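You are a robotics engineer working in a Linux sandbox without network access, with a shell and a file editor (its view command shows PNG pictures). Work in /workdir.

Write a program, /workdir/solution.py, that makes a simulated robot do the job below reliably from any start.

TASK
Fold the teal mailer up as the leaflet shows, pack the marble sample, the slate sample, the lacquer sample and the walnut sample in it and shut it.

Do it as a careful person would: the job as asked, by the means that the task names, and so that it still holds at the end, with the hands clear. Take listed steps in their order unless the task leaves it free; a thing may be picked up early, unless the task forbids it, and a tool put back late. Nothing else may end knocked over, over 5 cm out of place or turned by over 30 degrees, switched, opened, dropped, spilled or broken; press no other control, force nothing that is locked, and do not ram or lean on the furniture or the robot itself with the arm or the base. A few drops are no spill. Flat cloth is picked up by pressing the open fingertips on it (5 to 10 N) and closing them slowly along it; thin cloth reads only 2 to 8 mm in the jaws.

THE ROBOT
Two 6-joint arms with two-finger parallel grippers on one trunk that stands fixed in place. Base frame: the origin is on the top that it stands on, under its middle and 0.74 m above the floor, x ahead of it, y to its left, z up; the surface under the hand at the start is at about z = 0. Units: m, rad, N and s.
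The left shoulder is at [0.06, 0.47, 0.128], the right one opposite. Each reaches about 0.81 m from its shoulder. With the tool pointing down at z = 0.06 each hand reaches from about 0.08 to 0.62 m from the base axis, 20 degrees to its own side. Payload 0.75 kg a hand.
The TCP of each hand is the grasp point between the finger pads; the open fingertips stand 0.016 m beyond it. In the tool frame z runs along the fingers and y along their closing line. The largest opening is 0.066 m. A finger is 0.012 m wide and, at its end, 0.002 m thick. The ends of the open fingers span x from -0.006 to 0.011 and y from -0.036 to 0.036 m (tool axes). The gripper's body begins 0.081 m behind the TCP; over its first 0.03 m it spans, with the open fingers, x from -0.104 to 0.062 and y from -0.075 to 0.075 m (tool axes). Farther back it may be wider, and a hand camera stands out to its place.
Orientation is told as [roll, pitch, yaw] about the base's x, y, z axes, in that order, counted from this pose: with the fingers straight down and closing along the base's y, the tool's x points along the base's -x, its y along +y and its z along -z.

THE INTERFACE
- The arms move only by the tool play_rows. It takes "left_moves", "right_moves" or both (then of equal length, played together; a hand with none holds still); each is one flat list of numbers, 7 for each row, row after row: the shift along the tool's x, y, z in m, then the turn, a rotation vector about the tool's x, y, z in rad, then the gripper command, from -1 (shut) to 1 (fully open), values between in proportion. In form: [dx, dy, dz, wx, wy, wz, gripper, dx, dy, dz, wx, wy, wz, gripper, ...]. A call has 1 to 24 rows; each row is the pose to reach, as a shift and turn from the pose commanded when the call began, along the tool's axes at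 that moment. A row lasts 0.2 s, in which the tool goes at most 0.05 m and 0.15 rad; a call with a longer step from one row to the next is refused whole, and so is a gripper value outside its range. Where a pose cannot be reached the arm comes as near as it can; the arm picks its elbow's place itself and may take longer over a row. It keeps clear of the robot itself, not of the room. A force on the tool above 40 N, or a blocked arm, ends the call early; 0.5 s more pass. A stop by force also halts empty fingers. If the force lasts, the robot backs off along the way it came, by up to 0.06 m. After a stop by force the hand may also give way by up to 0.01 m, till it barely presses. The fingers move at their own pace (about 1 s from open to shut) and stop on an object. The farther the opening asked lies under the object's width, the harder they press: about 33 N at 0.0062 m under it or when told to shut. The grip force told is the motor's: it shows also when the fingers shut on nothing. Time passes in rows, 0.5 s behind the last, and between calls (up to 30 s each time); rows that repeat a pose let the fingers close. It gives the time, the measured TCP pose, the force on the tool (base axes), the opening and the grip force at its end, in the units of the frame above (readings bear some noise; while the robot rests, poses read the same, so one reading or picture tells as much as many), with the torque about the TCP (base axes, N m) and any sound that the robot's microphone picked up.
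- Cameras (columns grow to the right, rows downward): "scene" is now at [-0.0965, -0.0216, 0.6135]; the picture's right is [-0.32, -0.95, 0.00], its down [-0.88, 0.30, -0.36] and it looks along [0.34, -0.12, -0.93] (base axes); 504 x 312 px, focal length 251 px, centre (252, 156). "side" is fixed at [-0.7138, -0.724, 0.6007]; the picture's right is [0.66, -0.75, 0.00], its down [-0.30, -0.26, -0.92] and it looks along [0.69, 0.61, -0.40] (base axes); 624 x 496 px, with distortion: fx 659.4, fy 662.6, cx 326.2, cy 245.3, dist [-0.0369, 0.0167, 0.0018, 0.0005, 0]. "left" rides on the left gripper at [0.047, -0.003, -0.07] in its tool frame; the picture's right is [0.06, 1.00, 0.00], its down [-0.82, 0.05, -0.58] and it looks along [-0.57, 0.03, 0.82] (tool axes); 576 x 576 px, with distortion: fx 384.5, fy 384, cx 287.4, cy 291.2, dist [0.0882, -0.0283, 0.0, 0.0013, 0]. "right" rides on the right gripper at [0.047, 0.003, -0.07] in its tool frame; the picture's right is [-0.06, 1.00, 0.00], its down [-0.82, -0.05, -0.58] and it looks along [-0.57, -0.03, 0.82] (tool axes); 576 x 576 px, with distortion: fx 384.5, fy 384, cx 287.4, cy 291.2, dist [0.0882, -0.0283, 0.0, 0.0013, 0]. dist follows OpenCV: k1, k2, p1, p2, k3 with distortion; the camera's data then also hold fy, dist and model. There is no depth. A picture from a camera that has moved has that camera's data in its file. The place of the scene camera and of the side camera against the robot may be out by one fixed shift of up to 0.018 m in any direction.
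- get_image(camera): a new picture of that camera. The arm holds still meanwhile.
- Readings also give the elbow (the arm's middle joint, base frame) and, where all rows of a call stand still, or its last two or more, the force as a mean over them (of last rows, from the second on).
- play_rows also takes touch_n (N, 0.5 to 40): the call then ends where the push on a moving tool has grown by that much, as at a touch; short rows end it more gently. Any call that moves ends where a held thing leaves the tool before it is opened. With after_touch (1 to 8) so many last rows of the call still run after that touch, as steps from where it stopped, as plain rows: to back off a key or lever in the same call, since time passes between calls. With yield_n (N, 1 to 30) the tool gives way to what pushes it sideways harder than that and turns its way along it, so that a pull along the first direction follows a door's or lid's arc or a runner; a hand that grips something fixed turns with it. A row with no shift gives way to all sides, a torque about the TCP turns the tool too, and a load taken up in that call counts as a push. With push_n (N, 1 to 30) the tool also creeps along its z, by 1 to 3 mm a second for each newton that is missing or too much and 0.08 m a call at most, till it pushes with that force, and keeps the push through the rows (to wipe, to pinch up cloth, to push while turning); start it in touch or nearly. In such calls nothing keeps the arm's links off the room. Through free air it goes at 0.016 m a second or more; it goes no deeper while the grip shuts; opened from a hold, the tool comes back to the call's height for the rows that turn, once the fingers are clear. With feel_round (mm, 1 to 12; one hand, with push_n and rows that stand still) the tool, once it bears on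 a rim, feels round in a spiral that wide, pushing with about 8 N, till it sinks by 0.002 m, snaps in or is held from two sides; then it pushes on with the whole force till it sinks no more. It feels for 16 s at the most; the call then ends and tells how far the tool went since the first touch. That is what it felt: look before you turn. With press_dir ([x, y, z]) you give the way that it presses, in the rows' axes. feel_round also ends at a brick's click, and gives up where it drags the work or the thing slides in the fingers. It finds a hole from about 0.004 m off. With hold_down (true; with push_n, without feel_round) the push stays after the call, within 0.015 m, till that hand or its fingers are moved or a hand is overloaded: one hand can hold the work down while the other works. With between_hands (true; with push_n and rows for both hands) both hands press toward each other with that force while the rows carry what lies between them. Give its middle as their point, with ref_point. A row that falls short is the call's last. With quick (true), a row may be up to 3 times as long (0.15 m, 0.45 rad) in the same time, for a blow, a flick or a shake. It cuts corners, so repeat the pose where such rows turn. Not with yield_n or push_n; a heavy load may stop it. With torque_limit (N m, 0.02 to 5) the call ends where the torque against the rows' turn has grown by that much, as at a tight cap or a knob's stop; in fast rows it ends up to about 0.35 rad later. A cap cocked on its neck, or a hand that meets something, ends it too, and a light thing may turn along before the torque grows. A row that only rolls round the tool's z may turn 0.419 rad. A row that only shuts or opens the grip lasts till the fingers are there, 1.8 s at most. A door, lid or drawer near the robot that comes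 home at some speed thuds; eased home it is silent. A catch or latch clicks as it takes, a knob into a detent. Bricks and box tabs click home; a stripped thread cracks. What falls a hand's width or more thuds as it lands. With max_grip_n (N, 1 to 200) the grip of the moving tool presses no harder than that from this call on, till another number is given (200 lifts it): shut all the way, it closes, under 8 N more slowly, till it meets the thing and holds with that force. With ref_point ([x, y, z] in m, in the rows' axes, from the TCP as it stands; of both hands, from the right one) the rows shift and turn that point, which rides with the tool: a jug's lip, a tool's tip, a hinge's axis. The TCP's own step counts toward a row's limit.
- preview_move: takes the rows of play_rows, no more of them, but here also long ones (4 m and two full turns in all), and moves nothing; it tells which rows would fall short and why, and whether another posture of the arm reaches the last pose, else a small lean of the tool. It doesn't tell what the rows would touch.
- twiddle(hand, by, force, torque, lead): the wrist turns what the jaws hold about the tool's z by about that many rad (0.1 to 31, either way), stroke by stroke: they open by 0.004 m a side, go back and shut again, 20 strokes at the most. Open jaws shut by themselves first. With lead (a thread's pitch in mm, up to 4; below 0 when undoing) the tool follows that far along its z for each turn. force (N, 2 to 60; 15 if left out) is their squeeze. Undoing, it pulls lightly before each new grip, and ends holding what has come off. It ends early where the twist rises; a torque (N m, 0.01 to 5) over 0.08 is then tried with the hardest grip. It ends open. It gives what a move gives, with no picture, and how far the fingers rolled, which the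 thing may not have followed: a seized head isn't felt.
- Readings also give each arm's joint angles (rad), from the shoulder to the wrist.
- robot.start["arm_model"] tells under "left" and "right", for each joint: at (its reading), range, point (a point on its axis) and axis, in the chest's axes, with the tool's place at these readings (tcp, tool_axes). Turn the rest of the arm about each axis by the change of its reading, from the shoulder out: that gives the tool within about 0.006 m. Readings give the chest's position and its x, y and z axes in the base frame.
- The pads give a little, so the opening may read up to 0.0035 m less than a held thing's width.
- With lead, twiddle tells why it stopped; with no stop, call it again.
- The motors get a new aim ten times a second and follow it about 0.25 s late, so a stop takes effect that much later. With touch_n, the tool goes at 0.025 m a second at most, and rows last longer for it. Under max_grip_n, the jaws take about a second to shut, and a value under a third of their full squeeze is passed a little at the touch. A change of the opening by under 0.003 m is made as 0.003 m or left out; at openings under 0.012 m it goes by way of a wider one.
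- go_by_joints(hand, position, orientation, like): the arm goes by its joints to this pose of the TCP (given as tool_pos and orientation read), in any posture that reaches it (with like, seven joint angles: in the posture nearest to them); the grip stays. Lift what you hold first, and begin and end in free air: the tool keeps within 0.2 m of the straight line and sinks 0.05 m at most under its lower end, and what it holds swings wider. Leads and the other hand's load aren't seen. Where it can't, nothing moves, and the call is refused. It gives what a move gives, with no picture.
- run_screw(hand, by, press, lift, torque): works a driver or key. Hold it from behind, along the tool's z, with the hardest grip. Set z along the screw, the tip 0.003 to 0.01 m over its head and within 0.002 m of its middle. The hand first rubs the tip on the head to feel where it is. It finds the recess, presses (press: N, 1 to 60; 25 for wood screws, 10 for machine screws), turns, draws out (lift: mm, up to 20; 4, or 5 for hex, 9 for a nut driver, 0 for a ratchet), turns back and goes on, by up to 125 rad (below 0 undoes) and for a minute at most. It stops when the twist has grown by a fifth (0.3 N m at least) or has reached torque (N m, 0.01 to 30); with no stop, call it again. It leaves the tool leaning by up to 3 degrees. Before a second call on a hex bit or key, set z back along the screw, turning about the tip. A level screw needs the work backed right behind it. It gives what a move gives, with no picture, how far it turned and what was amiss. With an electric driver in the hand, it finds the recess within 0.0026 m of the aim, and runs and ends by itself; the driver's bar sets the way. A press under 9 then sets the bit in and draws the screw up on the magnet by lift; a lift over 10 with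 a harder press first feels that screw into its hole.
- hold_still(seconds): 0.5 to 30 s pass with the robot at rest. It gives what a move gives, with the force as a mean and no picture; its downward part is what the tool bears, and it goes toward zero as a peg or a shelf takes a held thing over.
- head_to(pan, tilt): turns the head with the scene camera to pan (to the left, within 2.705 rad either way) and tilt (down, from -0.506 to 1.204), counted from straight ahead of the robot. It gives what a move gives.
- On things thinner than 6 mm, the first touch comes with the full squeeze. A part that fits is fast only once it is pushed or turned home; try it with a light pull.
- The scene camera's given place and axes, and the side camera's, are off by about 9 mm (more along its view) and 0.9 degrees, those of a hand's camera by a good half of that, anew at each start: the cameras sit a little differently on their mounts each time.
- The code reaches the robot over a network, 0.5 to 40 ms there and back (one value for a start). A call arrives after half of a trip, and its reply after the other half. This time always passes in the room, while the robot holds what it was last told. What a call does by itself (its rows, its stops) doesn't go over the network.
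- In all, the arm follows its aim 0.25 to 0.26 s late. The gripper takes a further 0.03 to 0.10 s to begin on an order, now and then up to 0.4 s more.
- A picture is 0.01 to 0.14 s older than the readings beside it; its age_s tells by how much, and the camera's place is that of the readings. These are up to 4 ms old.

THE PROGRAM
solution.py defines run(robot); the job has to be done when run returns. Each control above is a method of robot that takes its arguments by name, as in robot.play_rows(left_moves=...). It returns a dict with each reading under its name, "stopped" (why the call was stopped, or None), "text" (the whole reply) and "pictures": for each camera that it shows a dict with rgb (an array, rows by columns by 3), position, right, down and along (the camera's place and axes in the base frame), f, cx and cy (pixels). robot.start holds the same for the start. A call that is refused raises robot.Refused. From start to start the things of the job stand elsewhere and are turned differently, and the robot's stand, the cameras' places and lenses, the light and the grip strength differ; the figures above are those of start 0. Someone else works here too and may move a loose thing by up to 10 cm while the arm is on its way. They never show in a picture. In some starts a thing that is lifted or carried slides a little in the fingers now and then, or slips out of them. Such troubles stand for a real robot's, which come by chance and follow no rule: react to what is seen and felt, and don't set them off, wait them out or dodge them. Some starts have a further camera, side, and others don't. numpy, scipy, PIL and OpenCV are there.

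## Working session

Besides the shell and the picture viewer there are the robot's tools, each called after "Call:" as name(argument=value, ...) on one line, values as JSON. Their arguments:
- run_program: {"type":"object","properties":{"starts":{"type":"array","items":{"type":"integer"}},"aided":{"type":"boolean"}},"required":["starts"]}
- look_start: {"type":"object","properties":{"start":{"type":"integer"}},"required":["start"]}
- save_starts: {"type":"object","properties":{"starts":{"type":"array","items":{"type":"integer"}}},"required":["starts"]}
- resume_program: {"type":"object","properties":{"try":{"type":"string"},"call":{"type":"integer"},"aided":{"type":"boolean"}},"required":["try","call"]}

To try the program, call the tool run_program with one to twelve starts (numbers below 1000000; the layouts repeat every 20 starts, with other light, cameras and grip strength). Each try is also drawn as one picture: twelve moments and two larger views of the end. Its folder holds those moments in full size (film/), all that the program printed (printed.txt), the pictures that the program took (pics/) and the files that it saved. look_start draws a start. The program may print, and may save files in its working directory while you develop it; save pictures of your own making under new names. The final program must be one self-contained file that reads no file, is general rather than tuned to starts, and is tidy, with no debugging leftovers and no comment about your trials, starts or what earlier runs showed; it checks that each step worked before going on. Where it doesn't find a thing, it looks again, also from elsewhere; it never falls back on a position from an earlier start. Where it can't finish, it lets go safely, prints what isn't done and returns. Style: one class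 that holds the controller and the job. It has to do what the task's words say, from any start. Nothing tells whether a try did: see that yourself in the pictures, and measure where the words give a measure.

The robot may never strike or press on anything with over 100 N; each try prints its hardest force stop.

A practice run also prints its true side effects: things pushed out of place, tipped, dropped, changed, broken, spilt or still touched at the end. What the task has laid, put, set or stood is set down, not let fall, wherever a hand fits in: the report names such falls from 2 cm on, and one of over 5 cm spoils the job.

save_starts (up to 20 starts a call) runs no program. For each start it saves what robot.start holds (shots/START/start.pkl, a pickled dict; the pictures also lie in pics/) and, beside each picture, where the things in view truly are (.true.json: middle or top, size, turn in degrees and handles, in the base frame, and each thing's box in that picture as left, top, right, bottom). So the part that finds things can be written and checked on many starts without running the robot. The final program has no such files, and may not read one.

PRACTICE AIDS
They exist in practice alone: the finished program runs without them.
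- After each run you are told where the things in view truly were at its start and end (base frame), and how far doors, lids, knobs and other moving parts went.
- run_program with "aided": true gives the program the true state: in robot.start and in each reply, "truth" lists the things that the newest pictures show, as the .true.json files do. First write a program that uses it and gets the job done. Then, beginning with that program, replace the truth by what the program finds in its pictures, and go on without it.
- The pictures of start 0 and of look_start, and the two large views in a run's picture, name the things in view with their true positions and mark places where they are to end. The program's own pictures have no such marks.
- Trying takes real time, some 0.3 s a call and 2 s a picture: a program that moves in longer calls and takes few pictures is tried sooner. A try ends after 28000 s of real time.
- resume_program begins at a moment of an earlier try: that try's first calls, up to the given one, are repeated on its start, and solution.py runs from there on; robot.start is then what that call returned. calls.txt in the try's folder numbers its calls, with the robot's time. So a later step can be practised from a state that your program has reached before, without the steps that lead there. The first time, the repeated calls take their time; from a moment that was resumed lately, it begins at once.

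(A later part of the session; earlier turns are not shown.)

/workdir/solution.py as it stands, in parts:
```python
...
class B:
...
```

```bash
cd /workdir/dev; cat > core1.py <<'EOF'
import re
from types import SimpleNamespace
import cv2
import numpy as np
from scipy.spatial.transform import Rotation
A = np.array
rad, deg = np.radians, np.degrees
HANDS = ('left', 'right')
JOINTS = [0, 1, 3, 4, 5, 6]
FRICTION = A([.006, .011, .010, .006, .005, .006])
STIFFNESS = A([95., 265., 200., 25., 45., 10.])
TIP = A([.005, 0., .016])
JAW = .066
X, Y, Z = np.eye(3)

def unit(v): return np.asarray(v, float) / np.linalg.norm(v)
def pose(rotation=np.eye(3), position=(0, 0, 0)):
    T = np.eye(4); T[:3, :3] = rotation; T[:3, 3] = position
    return T
def shift(v): return pose(position=v)
def spin(v): return cv2.Rodrigues(np.asarray(v, float))[0]
def turn(axis, angle, point=(0, 0, 0)):
    R = spin(np.asarray(axis, float) * angle)
    return pose(R, point - R @ point)
def rotvec(R): return Rotation.from_matrix(R[:3, :3]).as_rotvec()
def inv(T): return pose(T[:3, :3].T, -T[:3, :3].T @ T[:3, 3])
def at(T, p): return np.asarray(p, float) @ T[:3, :3].T + T[:3, 3]
def gap(a, b): return np.r_[b[:3, 3] - a[:3, 3], rotvec(b[:3, :3] @ a[:3, :3].T)]
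def blend(a, b, t):
    d = gap(a, b) * t
    return pose(spin(d[3:]) @ a[:3, :3], a[:3, 3] + d[:3])
def tool(point, along, closing, spot=TIP):
    z = unit(along); y = unit(closing - z * (z @ closing))
    R = np.c_[np.cross(y, z), y, z]
    return pose(R, point - R @ spot)
def lean(tilt, heading):
    t, h = rad(tilt), rad(heading)
    return A([np.sin(t) * np.cos(h), np.sin(t) * np.sin(h), -np.cos(t)])

class Core:
    def __init__(s, robot):
        s.robot, s.last, s.arm = robot, robot.start, {}
        chest = A(robot.start['chest position'])
        for h in HANDS:
            m = (robot.start.get('arm_model') or s.models)[h]
            axis = A(m['axis'])[JOINTS]
            s.arm[h] = SimpleNamespace(zero=A(m['at'])[JOINTS], range=A(m['range'])[JOINTS], point=A(m['point'])[JOINTS] + chest,
                axis=axis / np.linalg.norm(axis, axis=1)[:, None], home=pose(Rotation.from_matrix(A(m['tool_axes']).T).as_matrix(), m['tcp'] + chest),
                offset=np.zeros(6), mount=np.eye(4), slack=np.zeros(6), bias=np.zeros(6), load=np.zeros(3), opening=s.last[h + '_grip_width'])
            s.resync(h)
    def fk(s, h, q):
        a = s.arm[h]; T = np.eye(4); P = np.empty((6, 3)); W = np.empty((6, 3))
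        for i in range(6):
            P[i], W[i] = at(T, a.point[i]), T[:3, :3] @ a.axis[i]
            T = T @ turn(a.axis[i], q[i] - a.zero[i], a.point[i])
        T = T @ a.home
        return T, np.r_[np.cross(W, T[:3, 3] - P).T, W.T]
    def ik(s, h, goal, q):
        w = A([1, 1, 1, .2, .2, .2]); lo, hi = s.arm[h].range.T
        for _ in range(40):
            T, J = s.fk(h, q); e = gap(T, goal) * w; J = J * w[:, None]
            if e @ e < 1e-9: break
            d = J.T @ np.linalg.solve(J @ J.T + 5e-5 * np.eye(6), e)
            q = np.clip(q + d * min(1, .4 / max(abs(d).max(), 1e-9)), lo, hi)
        return q, np.sqrt(e @ e)
    def read(s, h):
        return pose(Rotation.from_euler('xyz', s.last[h + '_orientation']).as_matrix() @ np.diag([-1., 1, -1]), s.last[h + '_tool_pos'])
    def joints(s, h): return s.ik(h, s.read(h), A(s.last[h + '_joint angles'])[JOINTS])[0]
    def where(s, h): return s.fk(h, s.joints(h) + s.arm[h].offset)[0]
    def resync(s, h):
        a = s.arm[h]; a.aim = s.read(h); a.q = s.joints(h); a.goal = s.where(h); a.slack = np.zeros(6); a.load = np.zeros(3)
    def line(s, h, goal, opening=None, start=None, step=.035, load=None):
        a = s.arm[h]; start = a.goal if start is None else start; d = gap(start, goal)
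        n = max(1, int(np.ceil(max(np.linalg.norm(d[:3]) / step, np.linalg.norm(d[3:]) / min(.11, step * 8)))))
        return [(blend(start, goal, k / n), opening, load) for k in range(1, n + 1)]
    def aims(s, h, path):
        a = s.arm[h]; out = []
        for T, opening, load in path:
            q, miss = s.ik(h, T, a.q + a.offset)
            if miss > .002: print('   ik miss', h, round(miss, 4), q.round(2))
            a.load = a.load if load is None else A(load, float)
            a.opening = a.opening if opening is None else opening
            strain = s.fk(h, q)[1][:3].T @ a.load / STIFFNESS
            q = q - a.offset
            a.slack = np.clip(a.slack + (q - a.q) / .004, -1, 1); a.q, a.goal = q, T
            out.append((s.fk(h, q + FRICTION * a.slack + a.bias + strain)[0], a.opening))
        return out
    def play(s, **paths):
        n = max(map(len, paths.values()))
        aims = {h: [(s.arm[h].aim, None)] + s.aims(h, p + p[-1:] * (n - len(p))) for h, p in paths.items()}
        rows = {h: [] for h in aims}
        for k in range(n):
            d = A([gap(p[k][0], p[k + 1][0]) for p in aims.values()])
            m = 1 + int(max(np.linalg.norm(d[:, :3], axis=1).max() / .048, np.linalg.norm(d[:, 3:], axis=1).max() / .145))
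            for h, p in aims.items(): rows[h] += [(blend(p[k][0], p[k + 1][0], j / m), p[k + 1][1]) for j in range(1, m + 1)]
        for i in range(0, len(rows[h]), 24):
            moves = {}
            for h in rows:
                back = inv(s.arm[h].aim); moves[h + '_moves'] = flat = []
                for T, opening in rows[h][i:i + 24]:
                    D = back @ T; flat += [*D[:3, 3].tolist(), *rotvec(D).tolist(), float(np.clip(2 * opening / JAW - 1, -1, 1))]
                s.arm[h].aim = T
            s.last = s.robot.play_rows(**moves); s.called()
            notes = [l for l in s.last['text'].split('\n') if not re.match(r'(left|right|time_s|chest|head)[ _:]', l)]
            if notes: print('   TEXT', ' | '.join(notes)[:400])
            if s.last['stopped'] or 'short' in s.last['text']:
                print('   STOP', s.last['stopped'])
                for h in (HANDS if s.last['stopped'] else rows): s.resync(h)
                return False
        return True
    def called(s): pass
    def settle(s, h, tolerance=.001, tries=3):
        a = s.arm[h]
        for k in range(tries + 1):
            if np.linalg.norm(gap(s.where(h), a.goal)[:3]) < tolerance or k == tries: return
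            e = a.q - s.joints(h)
            a.bias = np.clip(a.bias + .8 * e, -.035, .035)
            a.slack = np.clip(a.slack + e / .006, -1, 1) if k else a.slack
            s.play(**{h: [(a.goal, None, None)]})
    def go(s, h, goal, opening=None, step=.035, exact=False, load=None, hold=0):
        p = s.line(h, goal, opening, step=step, load=load)
        ok = s.play(**{h: p + p[-1:] * hold})
        if ok and exact: s.settle(h)
        return ok
    def wait(s, seconds):
        while seconds > 0:
            s.last = s.robot.hold_still(seconds=min(seconds, 30)); seconds -= 30; s.called()
EOF
cat > aid1.py <<'EOF'
import builtins, pickle, os
np.set_printoptions(precision=4,suppress=True,linewidth=200)
_log=open('log.txt','w')
def print(*a): builtins.print(*a,file=_log,flush=True)
CAL={0:{'left':[5.79,-1.42,2.98,-26.11,4.34,28.68],'right':[4.56,2.76,-5.64,-19.31,18.48,-22.24]}}
class Aid(Core):
    def __init__(s,robot,resume=None):
        s.n=0; s.T={}
        if resume:
            d=pickle.load(open('/workdir/runs/%s/state_%s.pkl'%resume,'rb')); s.__dict__.update(d); s.robot=robot
        else:
            Core.__init__(s,robot)
            for h in HANDS: s.arm[h].offset=A(CAL[0][h])/1000; s.resync(h)
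    def called(s): s.n+=1
    def mark(s,name):
        s.wait(0.5)
        d={k:v for k,v in s.__dict__.items() if k!='robot'}; d['last']={k:v for k,v in s.last.items() if k!='pictures'}
        pickle.dump(d,open('state_%s.pkl'%name,'wb')); print('MARK',name,'call',s.n,'t',s.last['time_s'])
    def show(s,h,tag=''):
        T=s.where(h); e=gap(s.arm[h].goal,T)
        print(tag,h[0],'tip',at(inv(s.B),at(T,TIP))*1000//.1/10,'err',(e[:3]*1000).round(1),deg(e[3:]).round(1),'F',s.last[h+'_wrist_force'],'w',s.last[h+'_grip_width'],'q',s.arm[h].q.round(2))
    def tr(s,tag='',cams=('scene',)):
        T={}
        for c in cams:
            r=s.robot.get_image(camera=c); s.called()
            for t in r['truth']: T[t['name']]=t
        s.T.update(T); s.ang={n[12:]:t['now'] for n,t in s.T.items() if 'now' in t and 'mailer' in n}
        m=s.T['teal mailer']
        P=[(v,T['teal mailer '+n]['pivot']) for n,v in dict([('front wall',(-.0613,0)),('back wall',(.0615,0)),('left outer wall',(0,.0983)),('right outer wall',(0,-.0983))]).items() if 'teal mailer '+n in T]
        if 'teal mailer' in T: P.append(((0,0),m['centre']))
        a=A([complex(*p[0]) for p in P]); b=A([complex(*p[1][:2]) for p in P])
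        if len(P)>=3:
            r=((b-b.mean())*np.conj(a-a.mean())).sum(); r/=abs(r); o=b.mean()-r*a.mean()
            s.B=pose(spin(Z*np.angle(r)),[o.real,o.imag,0])
        print('TR',tag,'t',s.last['time_s'],m['centre'] if 'teal mailer' in T else '?',round(deg(rotvec(s.B)[2]),1),'tilt',m.get('tilt'),{''.join(w[:2] if w in('wall','wing') else w[0] for w in n[12:].split()):t['now'] for n,t in T.items() if 'now' in t and 'mailer' in n and abs(t['now'])>0.5})
    def head(s,pan,tilt):
        s.last=s.robot.head_to(pan=pan,tilt=tilt); s.called()
    def press(s,h,goal,force):
        """down onto a surface at goal, then bear on it"""
        s.go(h,shift(Z*.012)@goal,exact=True)
        s.go(h,shift(-Z*.004)@goal,step=.005,load=[0,0,-3]); s.show(h,'touch')
        z=s.where(h)[2,3]-goal[2,3]
        s.go(h,shift(Z*z)@goal,load=[0,0,-force],hold=1); s.show(h,'press')
        return z
EOF
cat > exp14.py <<'EOF'
def run(robot):
    s=Aid(robot); s.head(0.5,1.2); s.tr('start'); B=s.B
    hold=B@tool(A([.035,-.03,.003]),lean(40,105),X)
    s.go('right',shift([0,-.15,.15])@hold,0); s.go('right',shift([0,0,.05])@hold)
    s.press('right',hold,15); s.tr('held'); B=s.B
    w=.01; spot=TIP+Y*(w/2+.001)
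    al=lean(50,0); cl=A([-1.,0,0])
    P=lambda u,z:B@tool(A([u,.045,z]),al,cl,spot)
    print(P(-.14,0))
    s.go('left',B@tool(A([.1,.15,.2]),-Z,Y),w)
    s.go('left',P(-.10,.15)); s.go('left',P(-.140,.04)); s.show('left')
    z=s.press('left',P(-.140,0),3)
    s.go('left',P(-.124,z),step=.005,load=[8,0,-3]); s.show('left','slid'); s.tr('slid')
    r=.0627
    s.play(left=[(P(-.0613-r*np.cos(t),z+r*np.sin(t)),None,8*A([np.cos(t),0,-np.sin(t)])) for t in rad(np.linspace(2,70,16))]); s.show('left','lift'); s.tr('lift',('scene','left'))
    s.go('left',shift([-.02,0,.03])@s.arm['left'].goal,load=[0,0,0]); s.tr('off'); B=s.B
    s.mark('lifted')
    G=lambda t,r=.04:B@turn(Y,rad(t),A([-.0613,0,.0015]))@tool(A([-.0613-r,.04,.0015]),X,-Z)
    s.go('left',G(55,.09),.045,exact=True); s.go('left',G(55),step=.015,exact=True); s.show('left'); s.go('left',G(55),0,hold=5); s.show('left','grip')
    s.go('right',shift([0,-.01,.03])@hold,load=[0,0,0]); s.go('right',shift([0,-.2,.15])@hold); s.tr('gripped')
    s.mark('gripped')
    cur=55
    for top,dwell in((100,0),(100,10),(100,30),(100,60),(145,0),(145,30),(145,60)):
        s.play(left=[(G(t),None,None) for t in np.linspace(cur,top,12)]); s.wait(dwell); s.show('left'); s.tr('at %d dwell %d'%(top,dwell))
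        cur=top*.6
        s.play(left=[(G(t),None,None) for t in np.linspace(top,cur,10)]+[(G(cur),.04,None)]*5); s.tr('   released')
        s.go('left',G(cur),0,hold=5)
EOF
cat core1.py aid1.py exp14.py > ../solution.py
cat > fake.py <<'EOF'
import pickle,numpy as np,sys,os
from scipy.spatial.transform import Rotation
os.makedirs('/tmp/fk',exist_ok=True); src=open('/workdir/solution.py').read(); os.chdir('/tmp/fk')
M={}; exec(compile(src,'solution.py','exec'),M)
class Fake:
    class Refused(Exception): pass
    def __init__(s):
        d=pickle.load(open('/workdir/runs/013_start0/data.pkl','rb')); s.start=d['start']; s.truth=list({t['name']:t for x in d['D'] for t in x['truth']}.values())
        s.c=M['Core'](s); s.st=dict(s.start); s.st['text']='time_s: 0'; s.T={h:s.c.read(h) for h in M['HANDS']}; s.q={h:s.c.joints(h) for h in M['HANDS']}
    def head_to(s,**k): return dict(s.st)
    def hold_still(s,seconds): s.st['time_s']+=seconds; return dict(s.st)
    def get_image(s,camera): return dict(truth=s.truth)
    def play_rows(s,**k):
        for h in M['HANDS']:
            if h+'_moves' not in k: continue
            T0=s.T[h]; rows=np.reshape(k[h+'_moves'],(-1,7))
            for r in rows:
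                s.T[h]=T0@M['pose'](M['spin'](r[3:6]),r[:3]); s.q[h],e=s.c.ik(h,s.T[h],s.q[h])
            T=s.T[h]; s.st[h+'_tool_pos']=list(T[:3,3]); s.st[h+'_orientation']=Rotation.from_matrix(T[:3,:3]@np.diag([-1.,1,-1])).as_euler('xyz')
            s.st[h+'_joint angles']=np.insert(s.q[h],2,0)
        s.st['time_s']+=.5+.2*len(rows)
        return dict(s.st)
M['run'](Fake()); print(open('log.txt').read())
EOF
python fake.py | cut -c1-200
```

```text
TR start t 0.0 [0.125, 0.146, 0.002] -2.3 tilt 0 {}
touch r tip [ 33.3 -34.5 -10.2] err [-1.7 -4.2 -8.9] [-1.1  0.1  0.3] F [-1.3, -0.2, 0.4] w 0.066 q [1.28 0.61 1.59 0.85 0.42 2.19]
press r tip [ 29.4 -48.6 -43.1] err [ -5.9 -17.5 -32.2] [-4.3  0.3  1.6] F [-1.3, -0.2, 0.4] w 0.066 q [1.28 0.63 1.6  0.88 0.4  2.15]
TR held t 10.600000000000001 [0.125, 0.146, 0.002] -2.3 tilt 0 {}
[[-0.0406 -0.6423  0.7654 -0.0215]
 [-0.9992  0.0261 -0.0311  0.2024]
 [ 0.     -0.766  -0.6428  0.0149]
 [ 0.      0.      0.      1.    ]]
   ik miss left 0.0134 [ 1.97 -0.41  2.27 -0.64  1.39  3.05]
   ik miss left 0.0499 [ 2.04 -0.34  2.24 -0.67  1.44  3.05]
   ik miss left 0.0828 [ 2.1  -0.25  2.2  -0.69  1.5   3.05]
   ik miss left 0.1124 [ 2.15 -0.17  2.16 -0.7   1.55  3.05]
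   ik miss left 0.1393 [ 2.18 -0.09  2.1  -0.7   1.61  3.05]
   ik miss left 0.1639 [ 2.21 -0.    2.04 -0.69  1.67  3.05]
   ik miss left 0.1785 [ 2.23  0.06  2.06 -0.67  1.61  3.05]
   ik miss left 0.1922 [ 2.26  0.13  2.08 -0.66  1.55  3.05]
   ik miss left 0.2051 [ 2.28  0.21  2.09 -0.65  1.5   3.05]
   ik miss left 0.2171 [ 2.3   0.29  2.08 -0.64  1.45  3.05]
 l tip [-140.6   49.6   37.2] err [-1.5  1.9 -4. ] [ 47.9  -1.9 -40. ] F [-0.5, 0.6, -1.1] w 0.066 q [ 2.3   0.29  2.08 -0.61  1.44  3.03]
   ik miss left 0.2274 [ 2.3   0.36  2.1  -0.65  1.38  3.05]
   ik miss left 0.2274 [ 2.3   0.36  2.1  -0.65  1.38  3.05]
   ik miss left 0.2289 [ 2.3   0.37  2.1  -0.65  1.37  3.05]
   ik miss left 0.2303 [ 2.3   0.38  2.1  -0.65  1.36  3.05]
   ik miss left 0.2318 [ 2.3   0.39  2.1  -0.65  1.35  3.05]
   ik miss left 0.2332 [ 2.3   0.4   2.1  -0.65  1.34  3.05]
touch l tip [-139.9   49.7   -6.3] err [-0.6  1.7 -3.3] [ 51.3  -1.6 -43.1] F [-0.5, 0.6, -1.1] w 0.066 q [ 2.3   0.4   2.1  -0.63  1.34  3.03]
   ik miss left 0.2344 [ 2.3   0.41  2.1  -0.65  1.33  3.05]
   ik miss left 0.2344 [ 2.3   0.41  2.1  -0.65  1.33  3.05]
press l tip [-139.9   49.7   -9.6] err [-0.6  1.6 -3.2] [ 51.5  -1.6 -43.3] F [-0.5, 0.6, -1.1] w 0.066 q [ 2.3   0.41  2.1  -0.63  1.33  3.03]
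   ik miss left 0.2342 [ 2.29  0.41  2.11 -0.66  1.33  3.05]
   ik miss left 0.234 [ 2.28  0.4   2.12 -0.67  1.32  3.05]
   ik miss left 0.2338 [ 2.27  0.4   2.13 -0.67  1.31  3.05]
   ik miss left 0.2336 [ 2.26  0.39  2.14 -0.68  1.31  3.05]
slid l tip [-110.3   48.4   -1.3] err [12.6 -0.4  4.9] [ 51.3  -2.  -41.1] F [-0.5, 0.6, -1.1] w 0.066 q [ 2.26  0.39  2.14 -0.66  1.3   3.03]
TR slid t 22.400000000000002 [0.125, 0.146, 0.002] -2.3 tilt 0 {}
   ik miss left 0.2327 [ 2.26  0.39  2.14 -0.68  1.31  3.05]
   ik miss left 0.2308 [ 2.26  0.37  2.14 -0.68  1.32  3.05]
   ik miss left 0.2288 [ 2.26  0.36  2.14 -0.68  1.33  3.05]
   ik miss left 0.2268 [ 2.26  0.34  2.14 -0.68  1.34  3.05]
   ik miss left 0.2248 [ 2.26  0.33  2.15 -0.68  1.35  3.05]
   ik miss left 0.2227 [ 2.25  0.31  2.15 -0.68  1.36  3.05]
   ik miss left 0.2207 [ 2.25  0.3   2.15 -0.68  1.36  3.05]
   ik miss left 0.2187 [ 2.24  0.28  2.16 -0.68  1.37  3.05]
   ik miss left 0.2166 [ 2.23  0.27  2.16 -0.69  1.38  3.05]
   ik miss left 0.2146 [ 2.22  0.25  2.17 -0.69  1.38  3.05]
   ik miss left 0.2126 [ 2.22  0.24  2.17 -0.7   1.38  3.05]
   ik miss left 0.2107 [ 2.21  0.22  2.18 -0.7   1.38  3.05]
   ik miss left 0.2087 [ 2.2   0.21  2.18 -0.71  1.38  3.05]
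   ik miss left 0.2069 [ 2.19  0.2   2.19 -0.71  1.38  3.05]
   ik miss left 0.2051 [ 2.17  0.19  2.2  -0.72  1.38  3.05]
   ik miss left 0.2034 [ 2.16  0.18  2.21 -0.73  1.38  3.05]
lift l tip [-78.3  50.7  51.6] err [ 3.7  3.  -1.2] [ 44.   -0.1 -36.5] F [-0.5, 0.6, -1.1] w 0.066 q [ 2.16  0.18  2.2  -0.7   1.37  3.03]
TR lift t 26.1 [0.125, 0.146, 0.002] -2.3 tilt 0 {}
   ik miss left 0.1984 [ 2.19  0.15  2.17 -0.71  1.43  3.05]
   ik miss left 0.1938 [ 2.21  0.13  2.13 -0.69  1.49  3.05]
TR off t 27.0 [0.125, 0.146, 0.002] -2.3 tilt 0 {}
MARK lifted call 26 t 27.5
   ik miss left 0.1859 [ 2.19  0.1   2.13 -0.64  1.44  3.05]
   ik miss left 0.1774 [ 2.16  0.07  2.14 -0.59  1.38  3.05]
   ik miss left 0.1679 [ 2.13  0.05  2.14 -0.54  1.33  3.05]
   ik miss left 0.1679 [ 2.13  0.05  2.14 -0.54  1.33  3.05]
   ik miss left 0.1679 [ 2.13  0.05  2.14 -0.54  1.33  3.05]
   ik miss left 0.1679 [ 2.13  0.05  2.14 -0.54  1.33  3.05]
   ik miss left 0.1693 [ 2.11  0.06  2.17 -0.55  1.29  3.05]
   ik miss left 0.1708 [ 2.09  0.07  2.19 -0.57  1.25  3.05]
   ik miss left 0.1726 [ 2.07  0.09  2.22 -0.58  1.2   3.05]
   ik miss left 0.1746 [ 2.05  0.1   2.24 -0.6   1.16  3.05]
   ik miss left 0.1746 [ 2.05  0.1   2.24 -0.6   1.16  3.05]
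 l tip [-86.8  41.8  31.4] err [ 0.6 -0.  -0.6] [ 28.9  -1.3 -41. ] F [-0.5, 0.6, -1.1] w 0.066 q [ 2.05  0.1   2.24 -0.57  1.16  3.03]
   ik miss left 0.1746 [ 2.05  0.1   2.24 -0.6   1.16  3.05]
   ik miss left 0.1746 [ 2.05  0.1   2.24 -0.6   1.16  3.05]
   ik miss left 0.1746 [ 2.05  0.1   2.24 -0.6   1.16  3.05]
   ik miss left 0.1746 [ 2.05  0.1   2.24 -0.6   1.16  3.05]
   ik miss left 0.1746 [ 2.05  0.1   2.24 -0.6   1.16  3.05]
   ik miss left 0.1746 [ 2.05  0.1   2.24 -0.6   1.16  3.05]
grip l tip [-86.8  41.8  31.4] err [ 0.6 -0.  -0.6] [ 28.9  -1.3 -41. ] F [-0.5, 0.6, -1.1] w 0.066 q [ 2.05  0.1   2.24 -0.57  1.16  3.03]
TR gripped t 37.400000000000006 [0.125, 0.146, 0.002] -2.3 tilt 0 {}
MARK gripped call 37 t 37.900000000000006
   ik miss left 0.1746 [ 2.05  0.1   2.24 -0.6   1.16  3.05]
   ik miss left 0.1601 [ 2.01  0.06  2.25 -0.55  1.12  3.05]
   ik miss left 0.144 [ 1.95  0.02  2.26 -0.5   1.08  3.05]
   ik miss left 0.1264 [ 1.9  -0.01  2.27 -0.44  1.04  3.05]
   ik miss left 0.1072 [ 1.84 -0.04  2.28 -0.38  1.01  3.05]
   ik miss left 0.0865 [ 1.78 -0.06  2.28 -0.3   0.98  3.05]
   ik miss left 0.0646 [ 1.72 -0.08  2.29 -0.22  0.96  3.05]
   ik miss left 0.0417 [ 1.65 -0.09  2.29 -0.14  0.95  3.05]
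   ik miss left 0.0183 [ 1.59 -0.09  2.28 -0.05  0.95  3.05]
 l tip [-55.1  34.2  45.1] err [-0.8 -5.5  4.1] [-0.6  0.5 -0.4] F [-0.5, 0.6, -1.1] w 0.066 q [ 1.39 -0.06  2.26  0.23  0.98  2.78]
TR at 100 dwell 0 t 40.800000000000004 [0.125, 0.146, 0.002] -2.3 tilt 0 {}
   ik miss left 0.0244 [ 1.61 -0.09  2.29 -0.07  0.95  3.05]
   ik miss left 0.0497 [ 1.68 -0.08  2.29 -0.17  0.95  3.05]
   ik miss left 0.0742 [ 1.75 -0.07  2.28 -0.26  0.97  3.05]
   ik miss left 0.0974 [ 1.81 -0.05  2.28 -0.34  1.    3.05]
   ik miss left 0.119 [ 1.88 -0.02  2.27 -0.42  1.03  3.05]
   ik miss left 0.1387 [ 1.94  0.01  2.27 -0.48  1.07  3.05]
   ik miss left 0.1566 [ 1.99  0.05  2.26 -0.54  1.11  3.05]
   ik miss left 0.1566 [ 1.99  0.05  2.26 -0.54  1.11  3.05]
   ik miss left 0.1566 [ 1.99  0.05  2.26 -0.54  1.11  3.05]
   ik miss left 0.1566 [ 1.99  0.05  2.26 -0.54  1.11  3.05]
   ik miss left 0.1566 [ 1.99  0.05  2.26 -0.54  1.11  3.05]
   ik miss left 0.1566 [ 1.99  0.05  2.26 -0.54  1.11  3.05]
TR    released t 44.7 [0.125, 0.146, 0.002] -2.3 tilt 0 {}
   ik miss left 0.1566 [ 1.99  0.05  2.26 -0.54  1.11  3.05]
   ik miss left 0.1566 [ 1.99  0.05  2.26 -0.54  1.11  3.05]
   ik miss left 0.1566 [ 1.99  0.05  2.26 -0.54  1.11  3.05]
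   ik miss left 0.1566 [ 1.99  0.05  2.26 -0.54  1.11  3.05]
   ik miss left 0.1566 [ 1.99  0.05  2.26 -0.54  1.11  3.05]
   ik miss left 0.1566 [ 1.99  0.05  2.26 -0.54  1.11  3.05]
   ik miss left 0.1566 [ 1.99  0.05  2.26 -0.54  1.11  3.05]
   ik miss left 0.1421 [ 1.95  0.02  2.26 -0.5   1.08  3.05]
   ik miss left 0.1264 [ 1.9  -0.01  2.27 -0.44  1.04  3.05]
   ik miss left 0.1094 [ 1.85 -0.04  2.28 -0.38  1.01  3.05]
   ik miss left 0.0913 [ 1.8  -0.06  2.28 -0.32  0.99  3.05]
   ik miss left 0.072 [ 1.74 -0.07  2.29 -0.25  0.97  3.05]
   ik miss left 0.052 [ 1.68 -0.08  2.29 -0.17  0.96  3.05]
   ik miss left 0.0313 [ 1.62 -0.09  2.29 -0.1   0.95  3.05]
   ik miss left 0.0105 [ 1.57 -0.09  2.28 -0.02  0.95  3.05]
 l tip [-55.1  34.2  45.1] err [-0.8 -5.5  4.1] [-0.6  0.5 -0.4] F [-0.5, 0.6, -1.1] w 0.066 q [ 1.39 -0.06  2.26  0.23  0.98  2.78]
TR at 100 dwell 10 t 59.300000000000004 [0.125, 0.146, 0.002] -2.3 tilt 0 {}
   ik miss left 0.0244 [ 1.61 -0.09  2.29 -0.07  0.95  3.05]
   ik miss left 0.0497 [ 1.68 -0.08  2.29 -0.17  0.95  3.05]
   ik miss left 0.0742 [ 1.75 -0.07  2.28 -0.26  0.97  3.05]
   ik miss left 0.0974 [ 1.81 -0.05  2.28 -0.34  1.    3.05]
   ik miss left 0.119 [ 1.88 -0.02  2.27 -0.42  1.03  3.05]
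   ik miss left 0.1387 [ 1.94  0.01  2.27 -0.48  1.07  3.05]
   ik miss left 0.1566 [ 1.99  0.05  2.26 -0.54  1.11  3.05]
   ik miss left 0.1566 [ 1.99  0.05  2.26 -0.54  1.11  3.05]
   ik miss left 0.1566 [ 1.99  0.05  2.26 -0.54  1.11  3.05]
   ik miss left 0.1566 [ 1.99  0.05  2.26 -0.54  1.11  3.05]
   ik miss left 0.1566 [ 1.99  0.05  2.26 -0.54  1.11  3.05]
   ik miss left 0.1566 [ 1.99  0.05  2.26 -0.54  1.11  3.05]
TR    released t 63.2 [0.125, 0.146, 0.002] -2.3 tilt 0 {}
   ik miss left 0.1566 [ 1.99  0.05  2.26 -0.54  1.11  3.05]
   ik miss left 0.1566 [ 1.99  0.05  2.26 -0.54  1.11  3.05]
   ik miss left 0.1566 [ 1.99  0.05  2.26 -0.54  1.11  3.05]
   ik miss left 0.1566 [ 1.99  0.05  2.26 -0.54  1.11  3.05]
   ik miss left 0.1566 [ 1.99  0.05  2.26 -0.54  1.11  3.05]
   ik miss left 0.1566 [ 1.99  0.05  2.26 -0.54  1.11  3.05]
   ik miss left 0.1566 [ 1.99  0.05  2.26 -0.54  1.11  3.05]
   ik miss left 0.1421 [ 1.95  0.02  2.26 -0.5   1.08  3.05]
   ik miss left 0.1264 [ 1.9  -0.01  2.27 -0.44  1.04  3.05]
   ik miss left 0.1094 [ 1.85 -0.04  2.28 -0.38  1.01  3.05]
   ik miss left 0.0913 [ 1.8  -0.06  2.28 -0.32  0.99  3.05]
   ik miss left 0.072 [ 1.74 -0.07  2.29 -0.25  0.97  3.05]
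   ik miss left 0.052 [ 1.68 -0.08  2.29 -0.17  0.96  3.05]
   ik miss left 0.0313 [ 1.62 -0.09  2.29 -0.1   0.95  3.05]
   ik miss left 0.0105 [ 1.57 -0.09  2.28 -0.02  0.95  3.05]
 l tip [-55.1  34.2  45.1] err [-0.8 -5.5  4.1] [-0.6  0.5 -0.4] F [-0.5, 0.6, -1.1] w 0.066 q [ 1.39 -0.06  2.26  0.23  0.98  2.78]
TR at 100 dwell 30 t 97.80000000000001 [0.125, 0.146, 0.002] -2.3 tilt 0 {}
   ik miss left 0.0244 [ 1.61 -0.09  2.29 -0.07  0.95  3.05]
   ik miss left 0.0497 [ 1.68 -0.08  2.29 -0.17  0.95  3.05]
   ik miss left 0.0742 [ 1.75 -0.07  2.28 -0.26  0.97  3.05]
   ik miss left 0.0974 [ 1.81 -0.05  2.28 -0.34  1.    3.05]
   ik miss left 0.119 [ 1.88 -0.02  2.27 -0.42  1.03  3.05]
   ik miss left 0.1387 [ 1.94  0.01  2.27 -0.48  1.07  3.05]
   ik miss left 0.1566 [ 1.99  0.05  2.26 -0.54  1.11  3.05]
   ik miss left 0.1566 [ 1.99  0.05  2.26 -0.54  1.11  3.05]
   ik miss left 0.1566 [ 1.99  0.05  2.26 -0.54  1.11  3.05]
   ik miss left 0.1566 [ 1.99  0.05  2.26 -0.54  1.11  3.05]
   ik miss left 0.1566 [ 1.99  0.05  2.26 -0.54  1.11  3.05]
   ik miss left 0.1566 [ 1.99  0.05  2.26 -0.54  1.11  3.05]
TR    released t 101.70000000000002 [0.125, 0.146, 0.002] -2.3 tilt 0 {}
   ik miss left 0.1566 [ 1.99  0.05  2.26 -0.54  1.11  3.05]
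   ik miss left 0.1566 [ 1.99  0.05  2.26 -0.54  1.11  3.05]
   ik miss left 0.1566 [ 1.99  0.05  2.26 -0.54  1.11  3.05]
   ik miss left 0.1566 [ 1.99  0.05  2.26 -0.54  1.11  3.05]
   ik miss left 0.1566 [ 1.99  0.05  2.26 -0.54  1.11  3.05]
   ik miss left 0.1566 [ 1.99  0.05  2.26 -0.54  1.11  3.05]
   ik miss left 0.1566 [ 1.99  0.05  2.26 -0.54  1.11  3.05]
   ik miss left 0.1421 [ 1.95  0.02  2.26 -0.5   1.08  3.05]
   ik miss left 0.1264 [ 1.9  -0.01  2.27 -0.44  1.04  3.05]
   ik miss left 0.1094 [ 1.85 -0.04  2.28 -0.38  1.01  3.05]
   ik miss left 0.0913 [ 1.8  -0.06  2.28 -0.32  0.99  3.05]
   ik miss left 0.072 [ 1.74 -0.07  2.29 -0.25  0.97  3.05]
   ik miss left 0.052 [ 1.68 -0.08  2.29 -0.17  0.96  3.05]
   ik miss left 0.0313 [ 1.62 -0.09  2.29 -0.1   0.95  3.05]
   ik miss left 0.0105 [ 1.57 -0.09  2.28 -0.02  0.95  3.05]
 l tip [-55.1  34.2  45.1] err [-0.8 -5.5  4.1] [-0.6  0.5 -0.4] F [-0.5, 0.6, -1.1] w 0.066 q [ 1.39 -0.06  2.26  0.23  0.98  2.78]
TR at 100 dwell 60 t 166.3 [0.125, 0.146, 0.002] -2.3 tilt 0 {}
   ik miss left 0.0244 [ 1.61 -0.09  2.29 -0.07  0.95  3.05]
   ik miss left 0.0497 [ 1.68 -0.08  2.29 -0.17  0.95  3.05]
   ik miss left 0.0742 [ 1.75 -0.07  2.28 -0.26  0.97  3.05]
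   ik miss left 0.0974 [ 1.81 -0.05  2.28 -0.34  1.    3.05]
   ik miss left 0.119 [ 1.88 -0.02  2.27 -0.42  1.03  3.05]
   ik miss left 0.1387 [ 1.94  0.01  2.27 -0.48  1.07  3.05]
   ik miss left 0.1566 [ 1.99  0.05  2.26 -0.54  1.11  3.05]
   ik miss left 0.1566 [ 1.99  0.05  2.26 -0.54  1.11  3.05]
   ik miss left 0.1566 [ 1.99  0.05  2.26 -0.54  1.11  3.05]
   ik miss left 0.1566 [ 1.99  0.05  2.26 -0.54  1.11  3.05]
   ik miss left 0.1566 [ 1.99  0.05  2.26 -0.54  1.11  3.05]
   ik miss left 0.1566 [ 1.99  0.05  2.26 -0.54  1.11  3.05]
TR    released t 170.20000000000002 [0.125, 0.146, 0.002] -2.3 tilt 0 {}
   ik miss left 0.1566 [ 1.99  0.05  2.26 -0.54  1.11  3.05]
   ik miss left 0.1566 [ 1.99  0.05  2.26 -0.54  1.11  3.05]
   ik miss left 0.1566 [ 1.99  0.05  2.26 -0.54  1.11  3.05]
   ik miss left 0.1566 [ 1.99  0.05  2.26 -0.54  1.11  3.05]
   ik miss left 0.1566 [ 1.99  0.05  2.26 -0.54  1.11  3.05]
   ik miss left 0.1566 [ 1.99  0.05  2.26 -0.54  1.11  3.05]
   ik miss left 0.1566 [ 1.99  0.05  2.26 -0.54  1.11  3.05]
   ik miss left 0.1244 [ 1.89 -0.01  2.27 -0.44  1.04  3.05]
   ik miss left 0.0865 [ 1.78 -0.06  2.28 -0.3   0.98  3.05]
   ik miss left 0.0443 [ 1.66 -0.09  2.29 -0.15  0.95  3.05]
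 l tip [-25.9  34.   27.6] err [ 2.5 -5.9  3.1] [-1.4  0.2 -0.2] F [-0.5, 0.6, -1.1] w 0.066 q [0.92 0.39 2.07 0.72 1.44 2.05]
TR at 145 dwell 0 t 175.6 [0.125, 0.146, 0.002] -2.3 tilt 0 {}
   ik miss left 0.0225 [ 1.6  -0.09  2.29 -0.06  0.95  3.05]
   ik miss left 0.0225 [ 1.6  -0.09  2.29 -0.06  0.95  3.05]
   ik miss left 0.0225 [ 1.6  -0.09  2.29 -0.06  0.95  3.05]
   ik miss left 0.0225 [ 1.6  -0.09  2.29 -0.06  0.95  3.05]
   ik miss left 0.0225 [ 1.6  -0.09  2.29 -0.06  0.95  3.05]
   ik miss left 0.0225 [ 1.6  -0.09  2.29 -0.06  0.95  3.05]
TR    released t 179.29999999999998 [0.125, 0.146, 0.002] -2.3 tilt 0 {}
   ik miss left 0.0225 [ 1.6  -0.09  2.29 -0.06  0.95  3.05]
   ik miss left 0.0225 [ 1.6  -0.09  2.29 -0.06  0.95  3.05]
   ik miss left 0.0225 [ 1.6  -0.09  2.29 -0.06  0.95  3.05]
   ik miss left 0.0225 [ 1.6  -0.09  2.29 -0.06  0.95  3.05]
   ik miss left 0.0225 [ 1.6  -0.09  2.29 -0.06  0.95  3.05]
   ik miss left 0.0225 [ 1.6  -0.09  2.29 -0.06  0.95  3.05]
   ik miss left 0.0225 [ 1.6  -0.09  2.29 -0.06  0.95  3.05]
 l tip [-25.9  34.   27.6] err [ 2.5 -5.9  3.1] [-1.4  0.2 -0.2] F [-0.5, 0.6, -1.1] w 0.066 q [0.92 0.39 2.07 0.72 1.44 2.05]
TR at 145 dwell 30 t 214.09999999999997 [0.125, 0.146, 0.002] -2.3 tilt 0 {}
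   ik miss left 0.0225 [ 1.6  -0.09  2.29 -0.06  0.95  3.05]
   ik miss left 0.0225 [ 1.6  -0.09  2.29 -0.06  0.95  3.05]
   ik miss left 0.0225 [ 1.6  -0.09  2.29 -0.06  0.95  3.05]
   ik miss left 0.0225 [ 1.6  -0.09  2.29 -0.06  0.95  3.05]
   ik miss left 0.0225 [ 1.6  -0.09  2.29 -0.06  0.95  3.05]
   ik miss left 0.0225 [ 1.6  -0.09  2.29 -0.06  0.95  3.05]
TR    released t 217.79999999999995 [0.125, 0.146, 0.002] -2.3 tilt 0 {}
   ik miss left 0.0225 [ 1.6  -0.09  2.29 -0.06  0.95  3.05]
   ik miss left 0.0225 [ 1.6  -0.09  2.29 -0.06  0.95  3.05]
   ik miss left 0.0225 [ 1.6  -0.09  2.29 -0.06  0.95  3.05]
   ik miss left 0.0225 [ 1.6  -0.09  2.29 -0.06  0.95  3.05]
   ik miss left 0.0225 [ 1.6  -0.09  2.29 -0.06  0.95  3.05]
   ik miss left 0.0225 [ 1.6  -0.09  2.29 -0.06  0.95  3.05]
   ik miss left 0.0225 [ 1.6  -0.09  2.29 -0.06  0.95  3.05]
 l tip [-25.9  34.   27.6] err [ 2.5 -5.9  3.1] [-1.4  0.2 -0.2] F [-0.5, 0.6, -1.1] w 0.066 q [0.92 0.39 2.07 0.72 1.44 2.05]
TR at 145 dwell 60 t 282.5999999999999 [0.125, 0.146, 0.002] -2.3 tilt 0 {}
   ik miss left 0.0225 [ 1.6  -0.09  2.29 -0.06  0.95  3.05]
   ik miss left 0.0225 [ 1.6  -0.09  2.29 -0.06  0.95  3.05]
   ik miss left 0.0225 [ 1.6  -0.09  2.29 -0.06  0.95  3.05]
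   ik miss left 0.0225 [ 1.6  -0.09  2.29 -0.06  0.95  3.05]
   ik miss left 0.0225 [ 1.6  -0.09  2.29 -0.06  0.95  3.05]
   ik miss left 0.0225 [ 1.6  -0.09  2.29 -0.06  0.95  3.05]
TR    released t 286.2999999999999 [0.125, 0.146, 0.002] -2.3 tilt 0 {}
   ik miss left 0.0225 [ 1.6  -0.09  2.29 -0.06  0.95  3.05]
   ik miss left 0.0225 [ 1.6  -0.09  2.29 -0.06  0.95  3.05]
   ik miss left 0.0225 [ 1.6  -0.09  2.29 -0.06  0.95  3.05]
   ik miss left 0.0225 [ 1.6  -0.09  2.29 -0.06  0.95  3.05]
   ik miss left 0.0225 [ 1.6  -0.09  2.29 -0.06  0.95  3.05]
   ik miss left 0.0225 [ 1.6  -0.09  2.29 -0.06  0.95  3.05]
```

```bash
cd /workdir/dev; sed -i 's/spot=TIP+Y\*(w\/2+.001)/spot=TIP-Y*(w\/2+.001)/; s/cl=A(\[-1.,0,0\])/cl=A([1.,0,0])/; s/A(\[u,.045,z\])/A([u,.06,z])/; s/A(\[-.0613-r,.04,.0015\]),X,-Z)/A([-.0613-r,.04,.0015]),X,Z)/; s/tool(A(\[.1,.15,.2\]),-Z,Y)/tool(A([.1,.15,.2]),-Z,X+Y)/' exp14.py; cat core1.py aid1.py exp14.py > ../solution.py; python fake.py | cut -c1-200 | grep -c miss;  python fake.py | cut -c1-200 | grep -v TR | head -16
```

```text
0
touch r tip [ 33.3 -34.5 -10.2] err [-1.7 -4.2 -8.9] [-1.1  0.1  0.3] F [-1.3, -0.2, 0.4] w 0.066 q [1.28 0.61 1.59 0.85 0.42 2.19]
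press r tip [ 29.4 -48.6 -43.1] err [ -5.9 -17.5 -32.2] [-4.3  0.3  1.6] F [-1.3, -0.2, 0.4] w 0.066 q [1.28 0.63 1.6  0.88 0.4  2.15]
[[ 0.0406  0.6423  0.7654 -0.0213]
 [ 0.9992 -0.0261 -0.0311  0.2074]
 [ 0.      0.766  -0.6428  0.0149]
 [ 0.      0.      0.      1.    ]]
 l tip [-137.8   62.    40.5] err [-1.5  2.1 -4. ] [ 0.3 -0.1  0. ] F [-0.5, 0.6, -1.1] w 0.066 q [ 2.3   0.28  2.1  -0.61  1.44  0.98]
touch l tip [-137.    61.8   -2.8] err [-0.6  1.8 -3.3] [0.3 0.4 0.1] F [-0.5, 0.6, -1.1] w 0.066 q [ 2.3   0.4   2.11 -0.62  1.34  1.06]
press l tip [-137.    61.8   -6.2] err [-0.6  1.8 -3.3] [0.3 0.4 0.1] F [-0.5, 0.6, -1.1] w 0.066 q [ 2.3   0.41  2.11 -0.62  1.33  1.07]
slid l tip [-107.8   60.6    2.1] err [12.4 -0.2  4.7] [ 0.1 -0.7  1.5] F [-0.5, 0.6, -1.1] w 0.066 q [ 2.27  0.39  2.15 -0.65  1.3   1.06]
lift l tip [-75.8  63.5  54.7] err [ 3.6  3.1 -1.3] [0.4 1.3 1.1] F [-0.5, 0.6, -1.1] w 0.066 q [ 2.16  0.17  2.22 -0.7   1.37  0.91]
MARK lifted call 26 t 26.7
 l tip [-83.2  41.6  32.4] err [ 1.1  1.5 -1.9] [ 0.4 -0.3  0. ] F [-0.5, 0.6, -1.1] w 0.066 q [ 2.03  0.13  2.2  -0.58  1.16  0.74]
grip l tip [-83.2  41.6  32.4] err [ 1.1  1.5 -1.9] [ 0.4 -0.3  0. ] F [-0.5, 0.6, -1.1] w 0.066 q [ 2.03  0.13  2.2  -0.58  1.16  0.74]
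MARK gripped call 39 t 38.50000000000001
 l tip [-55.5  35.8  43.6] err [-1.2 -4.1  2.8] [-0.3  0.5 -0.3] F [-0.5, 0.6, -1.1] w 0.066 q [ 1.4  -0.03  2.23  0.23  0.98 -0.36]
```

Call:
run_program(starts=[0], aided=true)

```text
start 0: the program crashed; ended at 2 s after 2 calls; force stops 0; side effects: none; picture: runs/014_start0/film.png
truly, at the start (base frame, m): teal mailer middle [0.125, 0.146, 0.002], turned -92.0 degrees; marble sample middle [0.141, -0.23, 0.014], turned 179.0 degrees; teal mailer inside top [0.129, 0.146, 0.003], turned -92.0 degrees; slate sample middle [0.056, -0.318, 0.014], turned 179.0 degrees; lacquer sample middle [0.063, -0.225, 0.014], turned 173.0 degrees; walnut sample middle [0.134, -0.324, 0.014], turned 173.0 degrees; fingertip towel middle [0.454, 0.679, 0.019], its own corners [[0.475, 0.755, 0.003], [0.546, 0.674, 0.003], [0.334, 0.617, 0.003], [0.465, 0.736, 0.029]], 33% lying open; teal mailer left lid wing middle [0.315, 0.249, 0.002], turned to 0.0 degrees (shut 90.0, open 0.0); blue pyjama top middle [0.324, -0.4, 0.029], its own corners (two of the hem, then the upper outer ends) [[0.372, -0.42, 0.002], [0.306, -0.414, 0.001], [0.238, -0.42, 0.001], [0.389, -0.362, 0.001]], the middle of its top edge [0.269, -0.385, 0.022], 20% lying open; fingertip towel middle [0.28, 0.71, 0.023], its own corners [[0.336, 0.695, 0.003], [0.292, 0.608, 0.003], [0.227, 0.621, 0.003], [0.358, 0.745, 0.003]], 27% lying open; teal mailer left back ear middle [0.222, 0.265, 0.002], turned to 0.0 degrees (shut 90.0, open 0.0); teal mailer left inner wall middle [0.133, 0.345, 0.002], turned to 0.0 degrees (shut 90.0, open 0.0); teal mailer left wall top middle [0.132, 0.311, 0.002], turned to 0.0 degrees (shut 90.0, open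 0.0); sample board middle [0.098, -0.274, 0.005], turned 176.0 degrees; teal mailer left outer wall middle [0.13, 0.276, 0.002], turned to 0.0 degrees (shut 90.0, open 0.0); teal mailer tuck flap middle [0.397, 0.135, 0.002], turned to -0.0 degrees (shut 90.0, open 0.0)
truly, at the end (base frame, m): teal mailer middle [0.125, 0.146, 0.002], turned -92.0 degrees; marble sample middle [0.141, -0.23, 0.014], turned 179.0 degrees; teal mailer inside top [0.129, 0.146, 0.003], turned -92.0 degrees; slate sample middle [0.056, -0.318, 0.014], turned 179.0 degrees; lacquer sample middle [0.063, -0.225, 0.014], turned 173.0 degrees; walnut sample middle [0.134, -0.324, 0.014], turned 173.0 degrees; fingertip towel middle [0.454, 0.679, 0.019], its own corners [[0.475, 0.755, 0.003], [0.546, 0.674, 0.003], [0.334, 0.617, 0.003], [0.465, 0.736, 0.029]], 33% lying open; teal mailer left lid wing middle [0.315, 0.249, 0.002], turned to 0.0 degrees (shut 90.0, open 0.0); blue pyjama top middle [0.324, -0.4, 0.029], its own corners (two of the hem, then the upper outer ends) [[0.372, -0.42, 0.002], [0.306, -0.414, 0.001], [0.238, -0.42, 0.001], [0.389, -0.362, 0.001]], the middle of its top edge [0.269, -0.385, 0.022], 20% lying open; fingertip towel middle [0.28, 0.71, 0.023], its own corners [[0.336, 0.695, 0.003], [0.292, 0.608, 0.003], [0.227, 0.621, 0.003], [0.358, 0.745, 0.003]], 27% lying open; teal mailer left back ear middle [0.222, 0.265, 0.002], turned to 0.0 degrees (shut 90.0, open 0.0); teal mailer left inner wall middle [0.133, 0.345, 0.002], turned to 0.0 degrees (shut 90.0, open 0.0); teal mailer left wall top middle [0.132, 0.311, 0.002], turned to 0.0 degrees (shut 90.0, open 0.0); sample board middle [0.098, -0.274, 0.005], turned 176.0 degrees; teal mailer left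 outer wall middle [0.13, 0.276, 0.002], turned to 0.0 degrees (shut 90.0, open 0.0); teal mailer tuck flap middle [0.397, 0.135, 0.002], turned to -0.0 degrees (shut 90.0, open 0.0)
truly, parts that move: teal mailer left lid wing turns from 90 (shut) to 0 (open) degrees: 0 at the start, 0 to 0 on the way, 0 at the end; teal mailer left back ear turns from 90 (shut) to 0 (open) degrees: 0 at the start, 0 to 0 on the way, 0 at the end; teal mailer left inner wall turns from 90 (shut) to 0 (open) degrees: 0 at the start, 0 to 0 on the way, 0 at the end; teal mailer left wall top turns from 90 (shut) to 0 (open) degrees: 0 at the start, 0 to 0 on the way, 0 at the end; teal mailer left outer wall turns from 90 (shut) to 0 (open) degrees: 0 at the start, 0 to 0 on the way, 0 at the end; teal mailer tuck flap turns from 90 (shut) to 0 (open) degrees: -0 at the start, -0 to -0 on the way, -0 at the end
Traceback (most recent call last):
  File "solution.py", line 173, in run
    s=Aid(robot); s.head(0.5,1.2); s.tr('start'); B=s.B
                                   ~~~~^^^^^^^^^
  File "solution.py", line 162, in tr
    print('TR',tag,'t',s.last['time_s'],m['centre'] if 'teal mailer' in T else '?',round(deg(rotvec(s.B)[2]),1),'tilt',m.get('tilt'),{''.join(w[:2] if w in('wall','wing') else w[0] for w in n[12:].split()):t['now'] for n,t in T.items() if 'now' in t and 'mailer' in n and abs(t['now'])>0.5})
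                                                                                                    ^^^
AttributeError: 'Aid' object has no attribute 'B'
```

```bash
cd /workdir; cut -c1-220 runs/014_start0/log.txt | grep -v '^ *\[' | head -70
```

```text
(no output)
```

```bash
cd /workdir/dev; cat > model1.py <<'EOF'
CARD = .003
SIDE = {'left': 1, 'right': -1}

def panels():
    both = lambda half: half + [(u, -v) for u, v in half[::-1]]
    table = {
        'base': (None, (0, 0), Y, both([(61.5, 98.3), (-61.3, 98.3)])),
        'front wall': ('base', (-61.3, 0), Y, both([(-61.3, 95), (-124, 95), (-124, 11), (-117, 8), (-113, 2)])),
        'back wall': ('base', (61.5, 0), -Y, both([(124.6, 95), (61.5, 95)])),
        'lid': ('back wall', (124.6, 0), -Y, both([(244.1, 87), (124.6, 87)])),
        'tuck flap': ('lid', (244.1, 0), -Y, both([(302, 65), (299.5, 74), (293, 80.5), (284, 83), (244.1, 83)]))}
    ear = [(122, 95), (120.5, 129), (107, 152), (64.5, 152), (64.5, 95)]
    for side, k in SIDE.items():
        for name, parent, v, outline in (
                ('front ear', 'front wall', 95, [(-u, v) for u, v in ear[::-1]]),
                ('back ear', 'back wall', 95, ear),
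                ('lid wing', 'lid', 87, [(238, 87), (220, 141), (177, 141), (160, 131), (147, 120), (136, 108), (128, 95), (127, 87)]),
                ('outer wall', 'base', 98.3, [(62, 98.3), (62, 161.3), (-62, 161.3), (-62, 98.3)]),
                ('wall top', side + ' outer wall', 161.3, [(60, 161.3), (60, 168.1), (-60, 168.1), (-60, 161.3)]),
                ('inner wall', side + ' wall top', 168.1, [(59, 168.1), (56, 226), (-56, 226), (-59, 168.1)])):
            table[side + ' ' + name] = (parent, (0, k * v), k * X, [(u, k * v) for u, v in outline[::k]])
    return {name: SimpleNamespace(parent=parent, hinge=A([u, v, 1.5]) / 1000, axis=axis, outline=A(outline) / 1000)
            for name, (parent, (u, v), axis, outline) in table.items()}

PANELS = panels()

def unfold(place, angles):
    frames = {'base': place}
    for name, p in PANELS.items():
        if p.parent: frames[name] = frames[p.parent] @ turn(p.axis, rad(angles.get(name, 0.)), p.hinge)
    return frames
EOF
python - <<'EOF'
import re
s=open('/workdir/dev/aid1.py').read()
a=s.index("        m=s.T['teal mailer']"); b=s.index("        print('TR'")
s=s[:a]+'''        m=s.T['teal mailer']
        if 'teal mailer' in T:
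            s.B=pose(spin(Z*rad(m['yaw']+90)),[*m['centre'][:2],0])
            F=unfold(np.eye(4),s.ang); P=[((0,0),m['centre'])]
            for n,p in PANELS.items():
                t=T.get('teal mailer '+n)
                if t and n not in('base',) and 'ear' not in n and 'wing' not in n and (p.parent=='base' or 'teal mailer '+p.parent in T and abs(s.ang.get(p.parent,0))<1): P.append((at(F[n],p.hinge)[:2],t['pivot']))
            a=A([complex(*p[0]) for p in P]); b=A([complex(*p[1][:2]) for p in P])
            r=((b-b.mean())*np.conj(a-a.mean())).sum()+.001*np.exp(1j*rad(m['yaw']+90)); r/=abs(r); o=b.mean()-r*a.mean()
            s.B=pose(spin(Z*np.angle(r)),[o.real,o.imag,0])
'''+s[b:]
s=s.replace("s.n=0; s.T={}","s.n=0; s.T={t['name']:t for t in robot.start.get('truth',[])}")
open('/workdir/dev/aid1.py','w').write(s)
EOF
cat > mk.sh <<'EOF'
#!/bin/sh
cd /workdir/dev; cat core1.py model1.py aid1.py "$@" > ../solution.py
EOF
chmod +x mk.sh; ./mk.sh exp14.py; python fake.py | head -3 | cut -c1-200
```

```text
TR start t 0.0 [0.125, 0.146, 0.002] -2.4 tilt 0 {}
touch r tip [ 33.3 -34.5 -10.2] err [-1.7 -4.2 -8.9] [-1.1  0.1  0.3] F [-1.3, -0.2, 0.4] w 0.066 q [1.29 0.61 1.6  0.85 0.41 2.19]
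press r tip [ 29.4 -48.6 -43.1] err [ -5.9 -17.5 -32.2] [-4.3  0.3  1.6] F [-1.3, -0.2, 0.4] w 0.066 q [1.29 0.63 1.6  0.88 0.4  2.15]
```

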